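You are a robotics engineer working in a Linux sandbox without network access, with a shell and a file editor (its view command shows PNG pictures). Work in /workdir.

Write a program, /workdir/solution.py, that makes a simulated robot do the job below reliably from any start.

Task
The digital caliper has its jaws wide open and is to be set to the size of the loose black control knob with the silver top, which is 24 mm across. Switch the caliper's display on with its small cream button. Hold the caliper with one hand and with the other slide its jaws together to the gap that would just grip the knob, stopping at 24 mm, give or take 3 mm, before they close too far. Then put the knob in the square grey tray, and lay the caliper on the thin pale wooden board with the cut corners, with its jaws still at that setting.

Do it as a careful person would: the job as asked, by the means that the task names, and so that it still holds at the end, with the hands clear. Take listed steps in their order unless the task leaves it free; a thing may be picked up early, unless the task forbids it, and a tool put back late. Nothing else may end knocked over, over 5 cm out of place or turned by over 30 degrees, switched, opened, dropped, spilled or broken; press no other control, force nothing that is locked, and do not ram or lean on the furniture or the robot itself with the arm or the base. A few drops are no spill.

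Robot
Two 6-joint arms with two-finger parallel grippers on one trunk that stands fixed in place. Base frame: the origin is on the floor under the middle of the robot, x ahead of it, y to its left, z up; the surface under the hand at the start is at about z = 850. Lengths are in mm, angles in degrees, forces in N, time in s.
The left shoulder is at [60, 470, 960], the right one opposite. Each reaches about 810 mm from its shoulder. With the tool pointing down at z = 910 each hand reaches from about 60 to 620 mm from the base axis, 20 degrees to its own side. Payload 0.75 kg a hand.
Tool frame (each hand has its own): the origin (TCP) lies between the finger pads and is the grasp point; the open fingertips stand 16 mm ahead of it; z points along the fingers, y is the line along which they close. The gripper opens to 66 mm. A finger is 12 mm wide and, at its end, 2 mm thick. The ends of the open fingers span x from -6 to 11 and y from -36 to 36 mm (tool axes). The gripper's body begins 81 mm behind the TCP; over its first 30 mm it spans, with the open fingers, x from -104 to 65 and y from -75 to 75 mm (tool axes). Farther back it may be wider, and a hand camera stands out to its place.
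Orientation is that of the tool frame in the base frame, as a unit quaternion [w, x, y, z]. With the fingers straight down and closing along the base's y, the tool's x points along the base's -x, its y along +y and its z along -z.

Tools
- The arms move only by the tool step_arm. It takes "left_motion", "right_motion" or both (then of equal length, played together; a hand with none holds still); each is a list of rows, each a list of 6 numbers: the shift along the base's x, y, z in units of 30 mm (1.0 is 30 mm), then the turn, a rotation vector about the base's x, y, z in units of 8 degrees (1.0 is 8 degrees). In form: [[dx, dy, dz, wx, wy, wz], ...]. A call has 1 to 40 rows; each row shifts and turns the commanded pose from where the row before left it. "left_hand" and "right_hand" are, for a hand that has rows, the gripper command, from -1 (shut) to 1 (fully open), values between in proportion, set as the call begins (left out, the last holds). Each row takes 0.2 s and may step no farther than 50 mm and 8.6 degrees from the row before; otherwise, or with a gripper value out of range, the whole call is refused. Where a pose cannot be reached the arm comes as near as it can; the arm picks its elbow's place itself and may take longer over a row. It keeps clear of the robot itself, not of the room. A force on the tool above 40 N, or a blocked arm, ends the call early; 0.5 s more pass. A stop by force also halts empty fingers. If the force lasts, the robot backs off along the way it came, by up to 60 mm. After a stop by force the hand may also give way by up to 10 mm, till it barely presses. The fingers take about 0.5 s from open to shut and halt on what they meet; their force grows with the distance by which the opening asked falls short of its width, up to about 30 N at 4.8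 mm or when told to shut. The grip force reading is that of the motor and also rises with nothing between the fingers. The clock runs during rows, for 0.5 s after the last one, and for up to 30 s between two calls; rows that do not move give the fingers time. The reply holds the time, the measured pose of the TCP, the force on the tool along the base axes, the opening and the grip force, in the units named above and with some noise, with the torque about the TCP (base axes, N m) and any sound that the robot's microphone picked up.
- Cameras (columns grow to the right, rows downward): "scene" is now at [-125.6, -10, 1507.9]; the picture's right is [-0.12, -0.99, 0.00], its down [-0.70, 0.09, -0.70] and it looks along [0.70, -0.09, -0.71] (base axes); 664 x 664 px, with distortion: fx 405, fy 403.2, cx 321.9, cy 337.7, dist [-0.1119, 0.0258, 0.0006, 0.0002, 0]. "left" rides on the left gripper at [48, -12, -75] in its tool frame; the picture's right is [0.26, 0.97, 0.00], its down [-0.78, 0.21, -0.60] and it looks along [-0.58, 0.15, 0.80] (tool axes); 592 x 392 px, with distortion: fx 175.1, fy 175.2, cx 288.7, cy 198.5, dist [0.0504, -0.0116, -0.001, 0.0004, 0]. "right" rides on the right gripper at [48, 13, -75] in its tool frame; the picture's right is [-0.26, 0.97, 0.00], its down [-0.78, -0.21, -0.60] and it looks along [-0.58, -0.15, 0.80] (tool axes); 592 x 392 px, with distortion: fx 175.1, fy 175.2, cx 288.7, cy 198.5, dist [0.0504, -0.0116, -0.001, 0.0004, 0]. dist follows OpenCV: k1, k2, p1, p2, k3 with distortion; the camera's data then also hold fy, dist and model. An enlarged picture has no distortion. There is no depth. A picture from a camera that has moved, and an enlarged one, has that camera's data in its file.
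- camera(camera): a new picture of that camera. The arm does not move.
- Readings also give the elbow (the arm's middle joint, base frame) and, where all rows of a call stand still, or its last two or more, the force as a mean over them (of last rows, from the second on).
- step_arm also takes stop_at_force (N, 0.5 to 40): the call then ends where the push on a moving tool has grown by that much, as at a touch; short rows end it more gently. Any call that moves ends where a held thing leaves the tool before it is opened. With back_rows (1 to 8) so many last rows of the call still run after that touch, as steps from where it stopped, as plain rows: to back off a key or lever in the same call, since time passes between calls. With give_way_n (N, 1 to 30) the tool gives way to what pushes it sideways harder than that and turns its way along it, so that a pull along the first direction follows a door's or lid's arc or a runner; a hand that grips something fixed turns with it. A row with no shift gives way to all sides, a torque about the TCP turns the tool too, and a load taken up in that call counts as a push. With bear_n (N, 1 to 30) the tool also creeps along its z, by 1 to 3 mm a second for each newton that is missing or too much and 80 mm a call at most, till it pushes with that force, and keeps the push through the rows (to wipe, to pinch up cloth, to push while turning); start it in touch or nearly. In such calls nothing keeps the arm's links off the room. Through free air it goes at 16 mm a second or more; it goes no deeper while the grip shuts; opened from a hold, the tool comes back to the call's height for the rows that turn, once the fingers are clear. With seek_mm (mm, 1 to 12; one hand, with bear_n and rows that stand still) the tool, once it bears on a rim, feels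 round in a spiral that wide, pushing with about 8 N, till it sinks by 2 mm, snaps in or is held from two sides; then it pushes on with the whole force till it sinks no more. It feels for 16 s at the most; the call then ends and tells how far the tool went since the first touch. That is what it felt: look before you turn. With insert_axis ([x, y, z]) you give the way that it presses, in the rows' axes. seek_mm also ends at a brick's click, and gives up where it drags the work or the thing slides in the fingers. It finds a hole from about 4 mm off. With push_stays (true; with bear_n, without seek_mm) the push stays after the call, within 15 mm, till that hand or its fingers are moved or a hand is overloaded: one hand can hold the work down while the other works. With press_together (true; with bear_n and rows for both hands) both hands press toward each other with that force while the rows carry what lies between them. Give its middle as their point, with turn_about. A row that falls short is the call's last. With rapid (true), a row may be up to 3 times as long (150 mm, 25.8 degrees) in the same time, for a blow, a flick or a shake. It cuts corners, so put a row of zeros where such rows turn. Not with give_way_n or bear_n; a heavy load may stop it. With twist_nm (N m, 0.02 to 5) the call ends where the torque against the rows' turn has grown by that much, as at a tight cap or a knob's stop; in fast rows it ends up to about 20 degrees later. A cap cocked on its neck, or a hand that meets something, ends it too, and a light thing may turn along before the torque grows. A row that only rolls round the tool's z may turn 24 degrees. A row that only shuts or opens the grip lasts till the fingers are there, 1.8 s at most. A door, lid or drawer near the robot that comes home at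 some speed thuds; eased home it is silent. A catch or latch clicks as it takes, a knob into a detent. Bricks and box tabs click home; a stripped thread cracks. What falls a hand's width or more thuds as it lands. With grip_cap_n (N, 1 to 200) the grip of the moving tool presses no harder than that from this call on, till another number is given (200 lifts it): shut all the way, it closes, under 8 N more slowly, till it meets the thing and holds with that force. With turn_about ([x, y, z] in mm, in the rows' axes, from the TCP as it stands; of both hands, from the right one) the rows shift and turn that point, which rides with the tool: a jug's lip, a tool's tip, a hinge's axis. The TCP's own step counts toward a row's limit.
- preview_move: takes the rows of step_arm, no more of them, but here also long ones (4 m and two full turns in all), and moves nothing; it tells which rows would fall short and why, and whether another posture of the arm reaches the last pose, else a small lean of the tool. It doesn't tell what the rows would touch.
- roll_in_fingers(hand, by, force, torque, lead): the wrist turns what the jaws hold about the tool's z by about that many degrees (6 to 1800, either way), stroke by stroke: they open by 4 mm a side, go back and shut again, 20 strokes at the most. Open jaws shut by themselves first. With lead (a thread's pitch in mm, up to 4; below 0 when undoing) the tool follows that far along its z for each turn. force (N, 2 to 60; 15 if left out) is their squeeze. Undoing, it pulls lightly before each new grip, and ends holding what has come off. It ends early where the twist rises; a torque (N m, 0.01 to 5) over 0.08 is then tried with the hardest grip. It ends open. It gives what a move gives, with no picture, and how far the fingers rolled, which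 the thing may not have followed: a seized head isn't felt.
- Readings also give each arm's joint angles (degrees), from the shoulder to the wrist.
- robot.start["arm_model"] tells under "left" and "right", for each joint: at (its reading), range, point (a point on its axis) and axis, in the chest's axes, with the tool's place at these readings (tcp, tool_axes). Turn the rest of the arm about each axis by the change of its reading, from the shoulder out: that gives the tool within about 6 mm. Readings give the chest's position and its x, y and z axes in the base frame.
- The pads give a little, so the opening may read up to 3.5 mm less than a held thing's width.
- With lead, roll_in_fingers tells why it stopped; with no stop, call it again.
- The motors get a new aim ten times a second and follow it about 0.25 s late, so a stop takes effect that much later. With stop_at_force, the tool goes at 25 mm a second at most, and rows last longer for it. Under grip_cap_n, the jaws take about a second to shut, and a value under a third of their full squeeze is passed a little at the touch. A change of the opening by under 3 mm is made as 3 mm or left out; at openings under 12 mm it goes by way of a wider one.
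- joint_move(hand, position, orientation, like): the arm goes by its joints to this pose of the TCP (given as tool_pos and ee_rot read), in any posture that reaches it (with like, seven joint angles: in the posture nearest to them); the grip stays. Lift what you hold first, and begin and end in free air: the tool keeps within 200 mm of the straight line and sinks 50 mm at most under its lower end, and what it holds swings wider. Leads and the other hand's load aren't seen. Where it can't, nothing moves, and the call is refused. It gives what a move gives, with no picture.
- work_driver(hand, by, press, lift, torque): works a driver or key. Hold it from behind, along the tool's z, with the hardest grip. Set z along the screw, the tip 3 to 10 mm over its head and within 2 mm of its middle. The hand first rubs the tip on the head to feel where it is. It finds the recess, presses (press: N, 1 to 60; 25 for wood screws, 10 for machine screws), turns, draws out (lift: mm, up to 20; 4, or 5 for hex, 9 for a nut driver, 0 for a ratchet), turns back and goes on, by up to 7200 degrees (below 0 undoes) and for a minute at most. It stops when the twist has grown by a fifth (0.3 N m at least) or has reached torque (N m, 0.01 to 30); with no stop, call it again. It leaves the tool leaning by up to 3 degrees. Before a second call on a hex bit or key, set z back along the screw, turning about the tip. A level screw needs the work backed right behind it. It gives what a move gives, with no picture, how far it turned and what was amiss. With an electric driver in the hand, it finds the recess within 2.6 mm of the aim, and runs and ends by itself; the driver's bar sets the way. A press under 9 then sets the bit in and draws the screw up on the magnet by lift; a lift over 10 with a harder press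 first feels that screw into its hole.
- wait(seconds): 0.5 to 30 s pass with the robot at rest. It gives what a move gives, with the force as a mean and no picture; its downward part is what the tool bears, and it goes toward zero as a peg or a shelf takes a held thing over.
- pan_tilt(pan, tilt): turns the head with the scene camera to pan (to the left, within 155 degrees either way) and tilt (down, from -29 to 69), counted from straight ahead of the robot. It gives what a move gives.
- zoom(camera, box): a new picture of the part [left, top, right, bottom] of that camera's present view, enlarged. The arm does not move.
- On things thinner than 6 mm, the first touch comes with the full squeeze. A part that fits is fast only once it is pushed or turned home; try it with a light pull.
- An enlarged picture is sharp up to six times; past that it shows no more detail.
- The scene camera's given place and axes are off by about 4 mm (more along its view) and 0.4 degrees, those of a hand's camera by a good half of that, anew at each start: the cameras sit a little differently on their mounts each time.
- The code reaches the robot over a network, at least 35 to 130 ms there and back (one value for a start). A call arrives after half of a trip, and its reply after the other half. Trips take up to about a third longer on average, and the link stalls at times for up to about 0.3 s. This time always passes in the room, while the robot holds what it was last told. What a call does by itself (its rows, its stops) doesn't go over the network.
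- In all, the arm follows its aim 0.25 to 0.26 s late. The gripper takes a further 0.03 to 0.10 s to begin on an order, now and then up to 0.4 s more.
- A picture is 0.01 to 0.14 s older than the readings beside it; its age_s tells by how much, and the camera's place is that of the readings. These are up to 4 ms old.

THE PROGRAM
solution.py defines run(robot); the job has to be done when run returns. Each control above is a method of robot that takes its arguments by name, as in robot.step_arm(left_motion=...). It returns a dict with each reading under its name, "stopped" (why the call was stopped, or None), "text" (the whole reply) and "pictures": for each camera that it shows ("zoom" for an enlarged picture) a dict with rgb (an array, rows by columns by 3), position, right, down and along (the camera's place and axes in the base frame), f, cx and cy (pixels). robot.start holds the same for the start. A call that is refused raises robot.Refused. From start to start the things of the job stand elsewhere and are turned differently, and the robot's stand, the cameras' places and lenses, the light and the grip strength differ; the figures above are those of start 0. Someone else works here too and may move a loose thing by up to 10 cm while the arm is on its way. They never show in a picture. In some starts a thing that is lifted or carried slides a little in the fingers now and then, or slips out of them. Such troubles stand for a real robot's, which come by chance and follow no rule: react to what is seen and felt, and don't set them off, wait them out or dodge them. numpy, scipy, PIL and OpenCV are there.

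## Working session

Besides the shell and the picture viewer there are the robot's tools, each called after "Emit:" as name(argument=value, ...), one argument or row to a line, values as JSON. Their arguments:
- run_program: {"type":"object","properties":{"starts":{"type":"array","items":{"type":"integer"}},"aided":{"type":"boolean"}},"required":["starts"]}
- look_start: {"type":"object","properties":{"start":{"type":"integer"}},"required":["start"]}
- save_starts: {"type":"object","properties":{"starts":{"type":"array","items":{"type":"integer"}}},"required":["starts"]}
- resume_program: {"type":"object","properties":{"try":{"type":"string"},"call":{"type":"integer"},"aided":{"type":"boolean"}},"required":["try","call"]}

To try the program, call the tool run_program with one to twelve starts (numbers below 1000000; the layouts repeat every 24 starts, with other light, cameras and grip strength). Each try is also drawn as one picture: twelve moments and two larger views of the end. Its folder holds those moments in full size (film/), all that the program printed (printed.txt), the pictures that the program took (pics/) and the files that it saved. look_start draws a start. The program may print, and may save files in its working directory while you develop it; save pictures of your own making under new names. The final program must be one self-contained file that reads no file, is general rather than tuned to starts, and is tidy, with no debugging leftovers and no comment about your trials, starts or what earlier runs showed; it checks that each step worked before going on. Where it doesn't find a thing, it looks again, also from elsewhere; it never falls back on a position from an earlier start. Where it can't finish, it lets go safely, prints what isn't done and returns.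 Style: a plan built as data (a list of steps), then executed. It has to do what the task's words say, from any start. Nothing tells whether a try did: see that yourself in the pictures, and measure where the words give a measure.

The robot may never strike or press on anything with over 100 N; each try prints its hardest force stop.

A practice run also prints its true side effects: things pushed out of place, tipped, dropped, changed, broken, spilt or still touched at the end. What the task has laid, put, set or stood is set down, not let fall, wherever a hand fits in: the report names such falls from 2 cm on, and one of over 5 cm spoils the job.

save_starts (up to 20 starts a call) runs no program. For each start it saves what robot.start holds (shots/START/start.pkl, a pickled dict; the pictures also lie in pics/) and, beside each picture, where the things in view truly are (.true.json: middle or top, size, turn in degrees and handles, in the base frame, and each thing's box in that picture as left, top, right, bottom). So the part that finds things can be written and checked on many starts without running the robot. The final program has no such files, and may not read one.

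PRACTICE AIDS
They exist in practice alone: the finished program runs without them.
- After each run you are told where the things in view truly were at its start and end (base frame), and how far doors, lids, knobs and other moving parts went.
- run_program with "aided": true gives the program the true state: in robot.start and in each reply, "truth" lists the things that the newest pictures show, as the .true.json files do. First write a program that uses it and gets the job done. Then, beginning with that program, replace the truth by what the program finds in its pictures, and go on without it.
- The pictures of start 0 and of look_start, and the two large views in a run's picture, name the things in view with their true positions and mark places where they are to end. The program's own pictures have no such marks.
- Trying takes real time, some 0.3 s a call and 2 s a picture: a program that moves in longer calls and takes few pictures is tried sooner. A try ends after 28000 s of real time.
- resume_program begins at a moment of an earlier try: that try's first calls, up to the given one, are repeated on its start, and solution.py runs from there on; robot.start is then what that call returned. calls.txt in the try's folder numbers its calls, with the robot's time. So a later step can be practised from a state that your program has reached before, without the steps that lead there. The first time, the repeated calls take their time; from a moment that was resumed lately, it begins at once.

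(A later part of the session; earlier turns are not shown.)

Emit:
run_program(
  starts=[0],
  aided=true,
)

```text
start 0: the program ran to its end; ended at 85 s after 76 calls; force stops 0; side effects: none; picture: runs/007_start0/film.png
truly, at the start (base frame, mm): digital caliper middle [347.0, -24.0, 853.0], turned -90.0 degrees; caliper slider middle [359.0, -20.0, 857.0], slid to 70.0 (shut 0.0, open 149.0); spare control knob middle [450.0, 100.0, 857.0], turned -90.0 degrees; grey tray top [480.0, 200.0, 854.0], turned -90.0 degrees; maple cover blank middle [291.0, -307.0, 854.0], turned 19.0 degrees; grey tray middle [480.0, 200.0, 862.0], turned -90.0 degrees; soldering jig middle [540.0, 20.0, 864.0], turned -75.0 degrees; pot nut spanner middle [480.0, 325.0, 851.0], turned -88.0 degrees; white guitar pick middle [528.0, 295.0, 851.0], turned -86.0 degrees; orange guitar pick middle [528.0, 335.0, 851.0], turned -122.0 degrees; steel bridge plate middle [645.0, 10.0, 857.0], turned -98.0 degrees
truly, at the end (base frame, mm): caliper power button middle [350.0, -22.0, 864.0], slid to -0.0 (shut 0.0, open 1.0); digital caliper middle [347.0, -24.0, 853.0], turned -90.0 degrees; caliper slider middle [359.0, -20.0, 857.0], slid to 70.0 (shut 0.0, open 149.0); spare control knob middle [450.0, 100.0, 857.0], turned -90.0 degrees; grey tray top [480.0, 200.0, 854.0], turned -90.0 degrees; maple cover blank middle [291.0, -307.0, 854.0], turned 19.0 degrees; soldering jig middle [540.0, 20.0, 864.0], turned -75.0 degrees; pot nut spanner middle [480.0, 325.0, 851.0], turned -88.0 degrees; grey tray middle [480.0, 200.0, 862.0], turned -90.0 degrees; orange guitar pick middle [528.0, 335.0, 851.0], turned -122.0 degrees; brass wire brush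 middle [532.0, 519.0, 862.0], turned -98.0 degrees; white guitar pick middle [528.0, 295.0, 851.0], turned -86.0 degrees; steel bridge plate middle [645.0, 10.0, 857.0], turned -98.0 degrees; yoghurt cup middle [584.0, 594.0, 877.0], turned -160.0 degrees; silver jack plug middle [708.0, 324.0, 1053.0], turned -90.0 degrees; plastic template middle [309.0, 660.0, 731.0], turned -90.0 degrees
truly, parts that move: caliper slider slides from 0 (shut) to 149 (open) mm: 70 at the start, 70 to 70 on the way, 70 at the end; amplifier volume knob turns from 0 (shut) to 300 (open) degrees: 0 at the start, 0 to 0 on the way, 0 at the end; caliper power button slides from 0 (shut) to 1 (open) mm: -0 at the start, -0 to -0 on the way, -0 at the end
step [0, 0, -2] -> [ 0.2  0.8 -0.6] z 919.3 F [4.51, 6.67, 3.47] 1.2 
 step [0, 0, -2] -> [ 0.   0.3 -0.8] z 918.5 F [4.53, 6.28, 3.91] 1.2 
 step [0, 0, -2] -> [ 0.2 -0.1 -1.2] z 917.3 F [3.89, 5.47, 4.52] 1.2 
 step [0, 0, -2] -> [-0.5 -0.5 -1.9] z 915.4 F [2.71, 3.99, 4.06] 1.2 
  look 2-1 off [ 0.8 -3.9  0.5] [-0.1  1.7  1.7] tip [363.1 -23.  899.5] 188 0.75
 step [0, 0, 2] -> [-0.1 -0.1 -0.2] z 915.2 F [1.1, 1.42, 1.43] 1.3 
 step [0, 0, 2] -> [-0.4 -0.3 -0.4] z 914.8 F [-1.11, -1.88, -0.68] 1.2 
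 step [0, 0, 2] -> [-0.5 -0.9  0.9] z 915.7 F [-6.58, -10.45, -3.78] 1.1 
 step [0, 0, 2] -> [0.  0.4 0.8] z 916.5 F [-6.2, -10.25, -4.07] 1.2 
  look 21 off [ 0.8 -3.8  0.6] [-0.1  1.6  1.7] tip [362.1 -23.9 900.7] 190 0.75
[362.0, -19.9, 917.4]
 step [-7, 0, 0] -> [-69.5  -0.4  -8. ] z 909.4 F [8.79, 17.55, -1.25] 3.0 
 step [0, 0, -10] -> [  0.8   1.2 -20. ] z 889.4 F [1.44, 1.44, 5.42] 1.8 
  look low off [ 0.1 -4.6  0.4] [-0.3  0.4  1.3] tip [293.5 -23.3 873.4] 185 0.62
 step [0, 0, -2] -> [ -0.5   0.6 -20.5] z 868.9 F [3.1, 5.0, 0.5] 3.2 stopped in row 13 (right hand): the force on the tool changed by as much as was asked; the commanded pose now lies on the row's line, as far along as the tool got
clock: 69.3
left_tool_pos: [299.0, 401.2, 1064.7]
left_ee_rot: [0.0, -0.003, 1.0, -0.006]
left_force
  look touch off [ 0.4 -4.5  0.2] [-0.4  0.5  1.1] tip [293.3 -22.6 852.7] 171 0.61
 step [0, 0, -3] -> [-0.4 -0.9  0.2] z 869.1 F [-0.83, -2.18, 0.5] 1.3 
 step [0, 0, -3] -> [ 0.   0.  -0.1] z 869.0 F [-0.67, 0.04, 4.07] 1.2 
 step [0, 0, -3] -> [0.2 0.2 0. ] z 869.0 F [1.01, 2.89, 10.29] 1.2 
 step [0, 0, -3] -> [0.2 0.1 0. ] z 869.0 F [0.21, 2.25, 15.15] 1.2 
  look press off [ 0.4 -4.6  0.7] [-0.4  0.8  1. ] tip [293.2 -23.3 853.2] 173 0.62
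 step [0, 0, 3] -> [-0.1 -0.1  0.1] z 869.1 F [-1.27, -0.46, 11.66] 1.3 
 step [0, 0, 3] -> [0. 0. 0.] z 869.1 F [-1.95, -2.66, 6.08] 1.2 
 step [0, 0, 3] -> [-0.3 -0.2  0. ] z 869.1 F [-2.08, -4.41, 0.77] 1.1 
 step [0, 0, 3] -> [-0.7 -1.4 -0.3] z 868.8 F [-4.71, -10.28, -1.33] 1.2 
 step [0, 0, 3] -> [-0.2 -0.6  0.9] z 869.7 F [-4.3, -8.97, -2.47] 1.2 
 step [0, 0, 3] -> [-0.4 -0.4  0.2] z 869.9 F [-3.72, -7.33, -4.15] 1.2 
 step [0, 0, 3] -> [-0.1  0.   1. ] z 870.9 F [-0.63, -1.7, -3.73] 1.2 
 step [0, 0, 3] -> [-0.5 -1.2  0.3] z 871.2 F [-1.62, -2.16, -6.26] 1.2 
 step [0, 0, 3] -> [-0.3 -0.6  1. ] z 872.2 F [-0.96, -1.56, -7.45] 1.2 
  look up off [-0.  -4.5  0.4] [-0.3  0.6  1.2] tip [290.  -28.3 856.1] 161 0.59
```

```bash
cd /workdir && head -c 4500 runs/007_start0/printed.txt
```

```text
left go [ 300  400 1060] err [0.7 0.6 3.7] [-0.5  0.6  0.2] F [10.5, -3.7, 6.4] w 65.9 j [15.6, -20.3, 0.0, 110.0, 0.6, 90.7, 15.8] None
right go [360 -20 920] err [-2.8 -4.   0.9] [0.2 0.9 0.1] F [-6.8, -9.3, 1.7] w 65.9 j [57.7, 29.2, 0.0, 76.0, -4.2, 61.0, 19.3] None
fingers right [-1.1 -1.6 -0.1] 46 0.6764705882352942
  look a off [ 0.5 -3.7  0.8] [-0.1  1.4  1.7] tip [357.4 -27.4 905.2] 203 0.82
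 step [2, 0, 0] -> [ 1.3 -0.6 -1.2] z 919.7 F [-9.51, -13.71, -0.5] 1.4 
 step [2, 0, 0] -> [2.3 0.5 0.9] z 920.6 F [-8.88, -13.33, -0.43] 1.2 
 step [2, 0, 0] -> [ 2.4 -0.2 -0.4] z 920.2 F [-10.29, -14.78, -1.41] 1.2 
 step [2, 0, 0] -> [ 1.7  1.1 -0.4] z 919.8 F [-10.46, -15.27, -2.11] 1.2 
  look 01 off [ 0.5 -4.   0.8] [-0.1  1.3  1.6] tip [365.2 -26.8 904.1] 207 0.79
 step [-2, 0, 0] -> [ 0.1  0.1 -0.1] z 919.7 F [-2.18, -2.99, 2.08] 1.2 
 step [-2, 0, 0] -> [-2.   0.2 -1. ] z 918.7 F [4.03, 5.36, 4.21] 1.2 
 step [-2, 0, 0] -> [-1.9 -0.2 -1.7] z 917.0 F [4.71, 6.88, 3.38] 1.2 
 step [-2, 0, 0] -> [-2.2  0.  -2.3] z 914.7 F [5.86, 7.91, 2.89] 1.2 
 step [-2, 0, 0] -> [-2.  -0.3 -1.5] z 913.2 F [6.62, 9.76, 1.98] 1.2 
 step [-2, 0, 0] -> [-1.3  0.5 -0.3] z 912.9 F [6.46, 9.48, 1.41] 1.2 
  look 0-1 off [ 0.9 -4.3  0.9] [-0.2  1.6  1.6] tip [356.1 -27.1 897.4] 181 0.75
 step [2, 0, 0] -> [-0.1 -0.1 -0.1] z 912.8 F [3.9, 6.6, 0.56] 1.3 
 step [2, 0, 0] -> [ 1.7 -0.8  0.2] z 913.0 F [-0.97, -0.72, -1.73] 1.2 
 step [2, 0, 0] -> [ 1.  -0.7  0.4] z 913.4 F [-5.51, -7.94, -3.27] 1.2 
 step [2, 0, 0] -> [2.9 0.4 2.2] z 915.6 F [-8.18, -11.33, -3.15] 1.2 
  look 01 off [ 0.7 -3.9  0.8] [-0.1  1.7  1.7] tip [361.4 -27.8 900. ] 182 0.74
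 step [0, 2, 0] -> [0.7 1.4 2.9] z 918.5 F [-8.73, -13.83, -2.71] 1.2 
 step [0, 2, 0] -> [0.9 1.2 1.5] z 920.0 F [-9.33, -15.72, -2.49] 1.2 
 step [0, 2, 0] -> [ 0.   2.5 -0.3] z 919.7 F [-9.17, -15.65, -2.15] 1.2 
 step [0, 2, 0] -> [-0.3  2.2  0.1] z 919.8 F [-9.39, -15.82, -1.94] 1.2 
  look 11 off [ 0.7 -4.2  0.9] [-0.1  1.5  1.6] tip [362.8 -20.6 904.2] 217 0.82
 step [0, -2, 0] -> [ 0.   0.  -0.1] z 919.7 F [-1.35, -2.1, 2.35] 1.3 
 step [0, -2, 0] -> [-0.5 -1.  -1.7] z 918.0 F [3.56, 6.44, 4.14] 1.2 
 step [0, -2, 0] -> [-0.1 -2.5 -3.3] z 914.7 F [5.22, 9.41, 2.64] 1.2 
 step [0, -2, 0] -> [ 0.  -1.9 -2.4] z 912.3 F [6.48, 11.2, 2.14] 1.2 
 step [0, -2, 0] -> [-0.8 -3.1 -4.3] z 908.0 F [8.09, 14.14, 0.8] 1.2 
 step [0, -2, 0] -> [-0.1 -1.2 -2. ] z 906.0 F [9.62, 16.27, -0.22] 1.2 
  look 1-1 off [ 0.7 -3.9  0.7] [-0.1  1.7  1.6] tip [361.  -30.4 890.3] 165 0.73
 step [0, 2, 0] -> [0.1 0.  0.3] z 906.3 F [-0.02, 1.46, -3.84] 1.3 
 step [0, 2, 0] -> [0.8 1.1 2. ] z 908.3 F [-3.63, -6.29, -5.28] 1.2 
 step [0, 2, 0] -> [0.4 2.4 3.8] z 912.1 F [-5.32, -9.17, -4.04] 1.2 
 step [0, 2, 0] -> [0.5 2.  2.9] z 915.0 F [-7.16, -11.98, -3.5] 1.1 
  look 11 off [ 0.6 -4.2  0.7] [-0.1  1.6  1.7] tip [362.9 -25.  899.3] 192 0.77
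 step [0, 0, 2] -> [0.2 0.1 1.3] z 916.3 F [-7.3, -11.19, -3.67] 1.3 
 step [0, 0, 2] -> [-0.7  0.   0.5] z 916.8 F [-5.81, -10.28, -3.72] 1.2 
 step [0, 0, 2] -> [0.1 0.1 1. ] z 917.8 F [-5.97, -10.29, -3.91] 1.2 
 step [0, 0, 2] -> [-0.1  0.1  1.3] z 919.1 F [-5.82, -9.96, -4.56] 1.2 
  look 21 off [ 1.1 -3.8  0.5] [-0.2  1.9  1.7] tip [362.8 -24.4 903.1] 199 0.78
 step [0, 0, -2] -> [0.1 0.2 0.2] z 919.3 F [-2.78, -4.36, -1.13] 1.3 
 step [0, 0, -2] -> [0.5 0.6 0.6] z 919.9 F [-0.46, -1.02, 1.29] 1.2 
 step [0, 0, -2] -> [ 0.2  0.8 -0.6] z 919.3 F [4.51, 6.67, 3.47] 1.2 
 step [0, 0, -2] -> [ 0.   0.3 -0.8] z 918.5 F [4.53, 6.28, 3.91] 1.2 
 step [0, 0, -2] -> [ 0.2 -0.1 -1.2] z 917.3 F [3.89, 5.47, 4.52] 1.2 
 step [0, 0, -2] -> [-0.5 -0.5 -1.9] z 915.4 F [2.71, 3.99, 4.06] 1.2 
  look 2-1 off [ 0.8 -3.9  0.5] [-0.1  1.7  1.7] tip [363.1 -23.  899.5] 188 0.75
 step [0, 0, 2] -> [-0.1 -0.1 -0.2] z 915.2 F [1.1, 1.42, 1.43] 1.3 
 step [0, 0, 2] -> [-0.4 -0.3 -0.4] z 914.8 F [-1.11, -1.88, -0.68] 1.2 
 step [0, 0, 2] -> [-0.5 -0.9  0.9] z 915.7 F [-6.58, -10.45, -3.78] 1.1 
 step [0, 0, 2] -> [0.  0.4 0.8] z 916.5 F [-6.2, -10.25, -4.07] 1.2 
  look 21 off [ 0.8 -3.8  0.6] [-0.1  1.6  1.7] tip [362.1 -23.9 900.7] 190 0.75
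[362.0, -19.9, 917.4]
 step [-7, 0, 0] -> [-69.5  -0.4  -8. ] z 909.4 F [8.79, 17.55, -1.25] 3.0 
 step [0, 0, -10] -> [  0.8   1.2 -20. ] z 889.4 F [1.44, 1.44, 5.42] 1.8 
  look low off [ 0.1 -4.6  0.4] [-0.3  0.4  1.3] tip [293.5 -23.3 873.4] 185 0.62
 step [0, 0, -2] -> [ -0.5   0.6 -20.5] z 868.9 F [3.1, 5.0, 0.5] 3.2 stopped in row 13 (right hand): the
```

```bash
cd /workdir; ls -la . src dev runs; cat src/a_geometry.py
```

```text
.:
total 56
drwxr-xr-x  8 agent agent  4096 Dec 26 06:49 .
drwxr-xr-x 22 root  root   4096 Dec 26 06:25 ..
drwxr-xr-x  2 agent agent  4096 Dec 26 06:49 dev
drwxr-xr-x  2 agent agent  4096 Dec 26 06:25 pics
drwxr-xr-x 18 agent agent  4096 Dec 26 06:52 runs
drwxr-xr-x 30 agent agent  4096 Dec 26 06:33 shots
-rw-r--r--  1 agent agent 22127 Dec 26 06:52 solution.py
drwxr-xr-x  2 agent agent  4096 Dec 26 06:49 src
drwxr-xr-x  3 agent agent  4096 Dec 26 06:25 start0

dev:
total 36
drwxr-xr-x 2 agent agent 4096 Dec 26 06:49 .
drwxr-xr-x 8 agent agent 4096 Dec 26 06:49 ..
-rw-r--r-- 1 agent agent 6250 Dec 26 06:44 ba.py
-rw-r--r-- 1 agent agent 2689 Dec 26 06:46 bafinger.py
-rw-r--r-- 1 agent agent 2376 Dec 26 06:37 base.py
-rw-r--r-- 1 agent agent 1220 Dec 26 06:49 lib.py
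-rw-r--r-- 1 agent agent  589 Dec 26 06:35 mont.py
-rw-r--r-- 1 agent agent  872 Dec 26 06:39 util.py

runs:
total 72
drwxr-xr-x 18 agent agent 4096 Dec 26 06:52 .
drwxr-xr-x  8 agent agent 4096 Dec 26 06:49 ..
drwxr-xr-x  4 agent agent 4096 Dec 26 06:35 003_start0
drwxr-xr-x  4 agent agent 4096 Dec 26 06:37 004_start0
drwxr-xr-x  4 agent agent 4096 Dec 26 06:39 005_start0
drwxr-xr-x  4 agent agent 4096 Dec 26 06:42 006_start0
drwxr-xr-x  4 agent agent 4096 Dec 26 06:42 006_start1
drwxr-xr-x  4 agent agent 4096 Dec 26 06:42 006_start10
drwxr-xr-x  4 agent agent 4096 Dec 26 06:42 006_start11
drwxr-xr-x  4 agent agent 4096 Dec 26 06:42 006_start2
drwxr-xr-x  4 agent agent 4096 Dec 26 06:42 006_start3
drwxr-xr-x  4 agent agent 4096 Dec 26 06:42 006_start4
drwxr-xr-x  4 agent agent 4096 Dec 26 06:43 006_start5
drwxr-xr-x  4 agent agent 4096 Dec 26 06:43 006_start6
drwxr-xr-x  4 agent agent 4096 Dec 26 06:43 006_start7
drwxr-xr-x  4 agent agent 4096 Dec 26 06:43 006_start8
drwxr-xr-x  4 agent agent 4096 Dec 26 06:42 006_start9
drwxr-xr-x  4 agent agent 4096 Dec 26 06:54 007_start0

src:
total 32
drwxr-xr-x 2 agent agent 4096 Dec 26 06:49 .
drwxr-xr-x 8 agent agent 4096 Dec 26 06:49 ..
-rw-r--r-- 1 agent agent 1840 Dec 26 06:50 a_geometry.py
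-rw-r--r-- 1 agent agent 8976 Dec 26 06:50 b_vision.py
-rw-r--r-- 1 agent agent 6862 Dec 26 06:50 c_things.py
"""Switch a digital caliper on, set it to the size of a knob, and put both away.

The head camera finds the things on the bench. Each hand then fits a model of the thing to
its own camera's picture, which tells where its fingertips truly are, and closes in on that.
Lengths are in mm and angles in degrees; a pose is a 4 x 4 matrix in the base frame.
"""
from dataclasses import dataclass
from functools import cache, cached_property
from itertools import product

import cv2
import numpy as np
from scipy.spatial.transform import Rotation

BENCH_Z = 850.0
TARGET_GAP = 24.0


class Retry(Exception):
    """A step did not come off and is to be begun again."""


# ---------------------------------------------------------------- geometry

def make_pose(position=(0, 0, 0), turn=(0, 0, 0)):
    """The pose at a position, turned by a rotation vector."""
    pose = np.eye(4)
    pose[:3, :3] = Rotation.from_rotvec(turn, degrees=True).as_matrix()
    pose[:3, 3] = position
    return pose


def flat_pose(xy, yaw, height=0.0):
    """The pose of a thing that lies level at a height over the bench."""
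    return make_pose((xy[0], xy[1], BENCH_Z + height), (0, 0, yaw))


def carried(pose, points):
    """Points of a frame, in the frame that its pose is given in."""
    return np.asarray(points, float) @ pose[:3, :3].T + pose[:3, 3]


def yaw_of(pose):
    return float(np.degrees(np.arctan2(pose[1, 0], pose[0, 0])))


def wrapped(angle):
    return (angle + 180.0) % 360.0 - 180.0


def ramp(value, low, high):
    return np.clip((value - low) / (high - low), 0.0, 1.0)


def box(x0, x1, y0, y1):
    return np.array([(x0, y0), (x1, y0), (x1, y1), (x0, y1)], float)


def disc(x, y, radius, corners=16):
    angles = np.arange(corners) * 2 * np.pi / corners
    return np.c_[x + radius * np.cos(angles), y + radius * np.sin(angles)]
```

```bash
cd /workdir; cat src/b_vision.py; cat src/c_things.py
```

```text
# ---------------------------------------------------------------- pictures

class View:
    """A picture with its camera, and how far each pixel looks like wood, grey or black."""

    def __init__(self, picture):
        self.rgb = picture["rgb"].astype(np.float32)
        self.eye = np.asarray(picture["position"], float)
        self.axes = np.array([picture["right"], picture["down"], picture["along"]], float)
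        self.focal = np.array([picture["f"], picture.get("fy", picture["f"])])
        self.middle = np.array([picture["cx"], picture["cy"]])
        self.distortion = picture.get("dist", np.zeros(5))
        self.size = np.array(self.rgb.shape[1::-1])

    def project(self, points):
        """The pixels of points; those out of the lens's field fall far outside the picture."""
        local = (np.asarray(points, float) - self.eye) @ self.axes.T
        depth = np.maximum(local[..., 2], 1.0)
        x, y = local[..., 0] / depth, local[..., 1] / depth
        k1, k2, p1, p2, _ = self.distortion
        r2 = np.minimum(x * x + y * y, 4.5)
        gain = 1 + k1 * r2 + k2 * r2 * r2
        bent = np.stack([x * gain + 2 * p1 * x * y + p2 * (r2 + 2 * x * x),
                         y * gain + p1 * (r2 + 2 * y * y) + 2 * p2 * x * y], -1)
        return self.middle + self.focal * bent

    def shows(self, pixels, border=2):
        return np.all((pixels > border) & (pixels < self.size - 1 - border), axis=-1)

    def sample(self, layer, pixels):
        """A layer's values at a table of pixels, 0 outside the picture."""
        pixels = np.clip(pixels, -1e4, 1e4).astype(np.float32)
        return cv2.remap(self.layers[layer], pixels[..., 0], pixels[..., 1], cv2.INTER_LINEAR)

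    @cached_property
    def layers(self):
        """Brightness and kinds of surface, all judged against the bench's wood."""
        rgb = cv2.GaussianBlur(self.rgb, (0, 0), 0.6)
        light = rgb @ np.float32([0.4, 0.4, 0.2])
        warmth = np.log((rgb[..., 0] + 10) / (rgb[..., 2] + 10))
        bench = (warmth > 0.25) & (light > np.percentile(light, 60))
        if bench.sum() < 100:
            bench = light >= np.percentile(light, 90)
        light = light / max(np.median(light[bench]), 1.0)
        warm = ramp(warmth - np.median(warmth[bench]), -0.42, -0.22)
        wood = warm * ramp(light, 0.28, 0.42)
        grey = (1 - warm) * ramp(light, 0.36, 0.56)
        tone = np.log(light + 0.05)
        redness = np.log((rgb[..., 0] + 10) / (rgb[..., 1] + 10))
        layers = dict(light=light, tone=tone, tone_squared=tone ** 2, wood=wood, grey=grey,
                      black=1 - wood - grey, redness=np.clip(redness - np.median(redness[bench]),
                                                             -0.06, 0.06))
        return {name: layer.astype(np.float32) for name, layer in layers.items()}


@dataclass
class Pattern:
    """How a thing looks from above: solids (part, outline, bottom, top) in painting order,
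    and a rating made from the means of a view's layers over those parts."""
    height: float
    rate: callable
    yaws: np.ndarray
    solids: list


def paint(pattern, yaw, lean, step):
    """Masks of the pattern's parts, as seen from a camera that stands off by lean per mm up."""
    size = int(max(np.hypot(*outline.T).max() + np.hypot(*lean) * abs(pattern.height - bottom)
                   for _, outline, bottom, _ in pattern.solids) / step) + 2
    turn = make_pose(turn=(0, 0, yaw))[:2, :2]
    masks = {}
    for name, outline, bottom, top in pattern.solids:
        corners = np.vstack([outline @ turn.T + lean * (pattern.height - z)
                             for z in (bottom, top)])
        fine = np.zeros((8 * size + 4,) * 2, np.uint8)
        hull = cv2.convexHull(np.round((corners / step + size) * 4 + 1.5).astype(np.int32))
        cv2.fillConvexPoly(fine, hull, 1)
        cover = cv2.resize(fine.astype(np.float32), None, fx=0.25, fy=0.25,
                           interpolation=cv2.INTER_AREA)
        for other in masks:
            masks[other] *= 1 - cover
        masks[name] = masks.get(name, 0) + cover
    return {name: mask / max(mask.sum(), 1e-6) for name, mask in masks.items()}


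def search(view, pattern, centre, reach, step, yaws=None, count=1):
    """The best places of a pattern within reach of centre, each as (rating, xy, yaw)."""
    z = BENCH_Z + pattern.height
    lean = (view.eye[:2] - centre) / (view.eye[2] - z)
    rim = int(max(np.hypot(*solid[1].T).max() for solid in pattern.solids) / step) + 2
    nx, ny = (np.broadcast_to(reach, 2) / step).astype(int) + rim
    x, y = np.meshgrid(centre[0] + step * np.arange(-nx, nx + 1),
                       centre[1] + step * np.arange(-ny, ny + 1))
    pixels = view.project(np.dstack([x, y, np.full_like(x, z)]))
    plan = {name: view.sample(name, pixels) for name in view.layers}
    yaws = pattern.yaws if yaws is None else yaws
    inner = np.s_[rim:-rim, rim:-rim]
    best, best_yaw = np.zeros(x[inner].shape), np.zeros(x[inner].shape)
    for yaw in yaws:
        masks = paint(pattern, yaw, lean, step)
        rating = pattern.rate(
            cache(lambda part, layer: cv2.filter2D(plan[layer], -1, masks[part])[inner]))
        best_yaw[rating > best] = yaw
        best = np.maximum(best, rating)
    places = []
    for _ in range(count):
        at = np.unravel_index(best.argmax(), best.shape)
        xy = np.array([x[inner][at], y[inner][at]])
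        places.append((float(best[at]), xy, float(best_yaw[at])))
        best[np.hypot(x[inner] - xy[0], y[inner] - xy[1]) < rim * step] = 0
    return places


@dataclass
class Fit:
    """A model's pose as a camera sees it, and how well the picture bears that out."""
    pose: np.ndarray
    gap: float
    matched: int
    support: float
    gap_doubt: float


def match_edges(view, points, tangents, reach):
    """For each point of an edge the nearest step from dark on its left to bright on its right:
    the point's pixel, the edge's normal, the step's distance along it, a weight, and whether
    the point lies in the open, that is in the picture and not behind something black."""
    pixels = view.project(points)
    along = view.project(points + 0.1 * tangents) - pixels
    normals = along[:, ::-1] * (-1, 1) / (np.linalg.norm(along, axis=1, keepdims=True) + 1e-9)
    offsets = np.arange(-reach - 1, reach + 1.1, 0.5)
    probes = pixels[:, None] + offsets[:, None] * normals[:, None]
    light = view.sample("light", probes)
    slope = np.gradient(light, 0.5, axis=1) * view.shows(probes)
    peak = (slope * np.exp(-0.5 * (offsets / reach) ** 2))[:, 1:-1].argmax(axis=1) + 1
    before, top, after = (slope[np.arange(len(peak)), peak + k] for k in (-1, 0, 1))
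    vertex = 0.5 * (before - after) / np.minimum(before - 2 * top + after, -1e-9)
    weights = ramp(top, 0.02, 0.06) * (top >= before) * (top >= after)
    in_the_open = view.shows(pixels) & (light[:, np.abs(offsets) <= 3].max(axis=1) > 0.35)
    return pixels, normals, offsets[peak] + 0.5 * np.clip(vertex, -1, 1), weights, in_the_open


def fit_edges(view, model, pose, gap, pivot, spread, reaches):
    """Shift and turn a model until its edges lie on those of the picture.

    model(eye, gap) gives the visible edge points, their tangents and how far each moves along
    x with the gap. spread is the doubt in (shift, turn about pivot, gap) before the fit, and
    reaches are the distances in pixels at which edges are sought, from coarse to fine."""
    to_pivot, from_pivot = make_pose(pivot), make_pose(-np.asarray(pivot, float))
    stiffness = np.diag(1.0 / np.repeat(spread, (3, 3, 1)) ** 2)

    def posed(change):
        return pose @ to_pivot @ make_pose(change[:3], change[3:6]) @ from_pivot

    change = np.zeros(7)
    for reach in np.repeat(reaches, 2):
        now = posed(change)
        points, tangents, slides = model(carried(np.linalg.inv(now), view.eye), gap + change[6])
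        pixels, normals, offsets, weights, in_the_open = match_edges(
            view, carried(now, points), tangents @ now[:3, :3].T, reach)
        columns = []
        for nudge in 0.01 * np.eye(7):
            moved = carried(posed(change + nudge), points + np.outer(slides, (nudge[6], 0, 0)))
            columns.append(((view.project(moved) - pixels) * normals).sum(axis=1) / 0.01)
        jacobian, update, scale = np.array(columns).T, np.zeros(7), reach / 4
        for _ in range(5):
            misses = offsets - jacobian @ update
            trust = weights / (1 + (misses / scale) ** 2) ** 2 / (2 * scale) ** 2
            normal = jacobian.T @ (jacobian * trust[:, None]) + stiffness
            update = np.linalg.solve(normal, jacobian.T @ (trust * offsets) - stiffness @ change)
        change += update
    matched = int(((weights > 0.3) & (np.abs(misses) < 0.4 * reaches[-1]) & in_the_open).sum())
    return Fit(posed(change), gap + change[6], matched, matched / max(in_the_open.sum(), 1),
               float(np.sqrt(np.linalg.inv(normal)[6, 6])))


# ---------------------------------------------------------------- the things

# The caliper's frame: the origin lies under the middle of the beam at the fixed jaw's face,
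# x runs to the tail and the jaws point along -y. The slider's frame lies the gap further on.
FIXED_JAW = np.array([(0, 12), (-8, 22), (-10, -8), (-4, -47), (0, -47), (0, -11)], float)
MOVING_JAW = np.array([(0, -17), (0, -47), (4, -47), (15.5, -17)], float)
SCALE = box(1.9, 212.8, -6.6, 6.6)
TAIL_CAP = box(214.4, 220.6, -8.8, 8.8)
CASE = box(1.5, 62.5, -14, 14)
DISPLAY = box(7.8, 43.8, -6, 8)
BEAM_TOP, CASE_TOP = 3.8, 13.0
CREAM_BUTTON = np.array([33.8, -10.2, 14.0])
CALIPER_MIDDLE = np.array([105.0, -12.5, 0.0])

BOARD_HALF = np.array([(76, 0), (75, 6), (55, 41), (50, 47), (42, 49.5), (-62, 45.5),
                       (-71, 41), (-75, 33)])
BOARD_OUTLINE = np.vstack([BOARD_HALF, BOARD_HALF[::-1] * (1, -1)])
BOARD_TOP, KNOB_TOP, TRAY_TOP, TRAY_FLOOR = 8.0, 14.0, 25.0, 4.0
TRAY_RIM = box(-56, 56, -51, 51)


def brighter(mean, part, other, full):
    """How clearly one part is brighter than another, from 0 to nearly 1."""
    return np.tanh(np.maximum(mean(part, "tone") - mean(other, "tone"), 0) / full)


def rate_slider(mean):
    return (brighter(mean, "display", "case", 0.6) * brighter(mean, "around", "case", 0.8)
            * brighter(mean, "around", "jaw", 0.6) * mean("around", "wood")
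            * mean("scale", "grey") * mean("display", "grey"))


def rate_beam(mean):
    return brighter(mean, "around", "ends", 1.0) * mean("around", "wood") * mean("scale", "grey")


def rate_knob_on_any_ground(mean):
    return (brighter(mean, "top", "body", 0.6) * brighter(mean, "around", "body", 0.7)
            * mean("top", "grey"))


def rate_knob(mean):
    return rate_knob_on_any_ground(mean) * mean("around", "wood") ** 4


def rate_tray(mean):
    return (mean("around", "wood") * (1 - mean("inside", "wood")) ** 2
            * ramp(mean("inside", "light"), 0.25, 0.4))


def rate_board(mean):
    unevenness = mean("face", "tone_squared") - mean("face", "tone") ** 2
    paleness = mean("around", "redness") - mean("face", "redness")
    return (brighter(mean, "face", "figure", 0.08) * brighter(mean, "face", "side", 0.4)
            * ramp(paleness, -0.02, 0.05) * ramp(unevenness, 0.025, 0.003)
            * mean("face", "wood") ** 4 * mean("figure", "wood") ** 4)


SLIDER = Pattern(CASE_TOP, rate_slider, np.arange(0, 360, 8), [
    ("around", box(-14, 78, -54, 22), 0, 0),
    ("beam", box(-14, 78, -8, 8), 0, BEAM_TOP),
    ("scale", box(-14, 78, -6, 6), BEAM_TOP, BEAM_TOP),
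    ("jaw", MOVING_JAW, 0, BEAM_TOP),
    ("case", CASE, 0, CASE_TOP),
    ("display", DISPLAY, CASE_TOP, CASE_TOP)])
BEAM = Pattern(BEAM_TOP, rate_beam, np.arange(0, 360, 3), [
    ("around", box(-22, 0, -47, 20), 0, 0),
    ("around", box(214, 232, -12, 12), 0, 0),
    ("ends", FIXED_JAW, 0, BEAM_TOP),
    ("ends", TAIL_CAP, 0, BEAM_TOP),
    ("scale", SCALE, BEAM_TOP, BEAM_TOP)])
KNOB = Pattern(KNOB_TOP, rate_knob, np.zeros(1), [
    ("around", disc(0, 0, 19), 0, KNOB_TOP),
    ("body", disc(0, 0, 12), 0, 3),
    ("body", disc(0, 0, 9.5), 0, KNOB_TOP),
    ("top", disc(0, 0, 6.7), KNOB_TOP, KNOB_TOP)])
TRAY = Pattern(TRAY_TOP, rate_tray, np.arange(0, 180, 10), [
    ("around", TRAY_RIM * 1.2, 0, TRAY_TOP),
    ("wall", TRAY_RIM, 0, TRAY_TOP),
    ("inside", TRAY_RIM, TRAY_TOP, TRAY_TOP)])
BOARD = Pattern(BOARD_TOP, rate_board, np.arange(0, 360, 6), [
    ("around", BOARD_OUTLINE * (1.2, 1.3), 0, BOARD_TOP),
    ("side", BOARD_OUTLINE, 0, BOARD_TOP),
    ("face", BOARD_OUTLINE * 0.98, BOARD_TOP, BOARD_TOP),
    ("figure", disc(0, -3, 23) * (1.5, 1), BOARD_TOP, BOARD_TOP)])


def edge_table(chain, top, bottom=None, slides=0, closed=False, spacing=2.5):
    """Rows (x, y, tangent x, tangent y, top, bottom, slides) along an anticlockwise outline:
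    that of a black solid, or with no bottom that of a bright patch on black."""
    chain = np.asarray(chain, float)
    if bottom is None:
        chain, bottom = chain[::-1], top
    rows = []
    for start, end in zip(chain, np.roll(chain, -1, axis=0) if closed else chain[1:]):
        length = np.linalg.norm(end - start)
        count = max(1, int(length / spacing))
        rows += [(*(start + (end - start) * (k + 0.5) / count), *((end - start) / length),
                  top, bottom, slides) for k in range(count)]
    return np.array(rows)


def outline_from(table, eye, gap):
    """The table's edges as seen from eye: a wall that faces the eye ends at its foot."""
    xy = table[:, :2] + np.outer(table[:, 6], (gap, 0))
    faces_eye = ((eye[:2] - xy) * table[:, [3, 2]] * (1, -1)).sum(axis=1) > 0
    points = np.c_[xy, np.where(faces_eye, table[:, 5], table[:, 4])]
    return points, np.c_[table[:, 2:4], np.zeros(len(table))], table[:, 6]


CALIPER_EDGES = np.vstack([
    edge_table(SCALE, BEAM_TOP, closed=True),
    edge_table([(4, -7.8), (210, -7.8)], BEAM_TOP, 0, spacing=5),
    edge_table([(210, 7.8), (4, 7.8)], BEAM_TOP, 0, spacing=5),
    edge_table(FIXED_JAW, 3.4, 0),
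    edge_table(TAIL_CAP, 5.5, 0),
    edge_table(MOVING_JAW, 3.4, 0, slides=1),
    edge_table(DISPLAY, CASE_TOP, slides=1, closed=True, spacing=2),
    edge_table(disc(*CREAM_BUTTON[:2], 3.15, 12), 13.7, slides=1, closed=True)])
KNOB_EDGES = np.vstack([
    edge_table(disc(0, 0, 6.8, 32), KNOB_TOP, closed=True),
    edge_table(disc(0, 0, 11.9, 32), 2.5, 0, closed=True)])


def passes_through(points, eye, low, high):
    """Whether the sight line from each point to the eye runs through a box."""
    sight = eye - points + 1e-9
    near, far = np.sort([(low - points) / sight, (high - points) / sight], axis=0)
    return np.maximum(near.max(axis=1), 0) < far.min(axis=1)


def caliper_model(eye, gap):
    points, tangents, slides = outline_from(CALIPER_EDGES, eye, gap)
    seen = ~passes_through(points, eye, (gap, -15, -1), (gap + 64, 15, CASE_TOP - 0.5))
    return points[seen], tangents[seen], slides[seen]


def knob_model(eye, gap):
    points, tangents, slides = outline_from(KNOB_EDGES, eye, gap)
    seen = ~passes_through(points, eye, (-8, -8, 0), (8, 8, KNOB_TOP - 0.5))
    return points[seen], tangents[seen], slides[seen]


def finger_model(width):
    """The model of both fingertips' outlines in the tool frame, at an opening."""
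    outline = np.array([(14.15, 12.5, -10), (8.7, 1.9, 16), (8.7, 0, 16), (-1, 0, 16),
                        (-6, 0, -10)]) + (0, width / 2, 0)
    points, tangents = [], []
    for side, (corner, count) in product((1, -1), ((0, 14), (2, 6), (3, 14))):
        start, end = outline[corner:corner + 2] * (1, side, 1)
        points += list(np.linspace(start, end, count + 2)[1:-1])
        tangents += [side * (end - start) / np.linalg.norm(end - start)] * count
    return lambda eye, gap: (np.array(points), np.array(tangents), np.zeros(len(points)))
```

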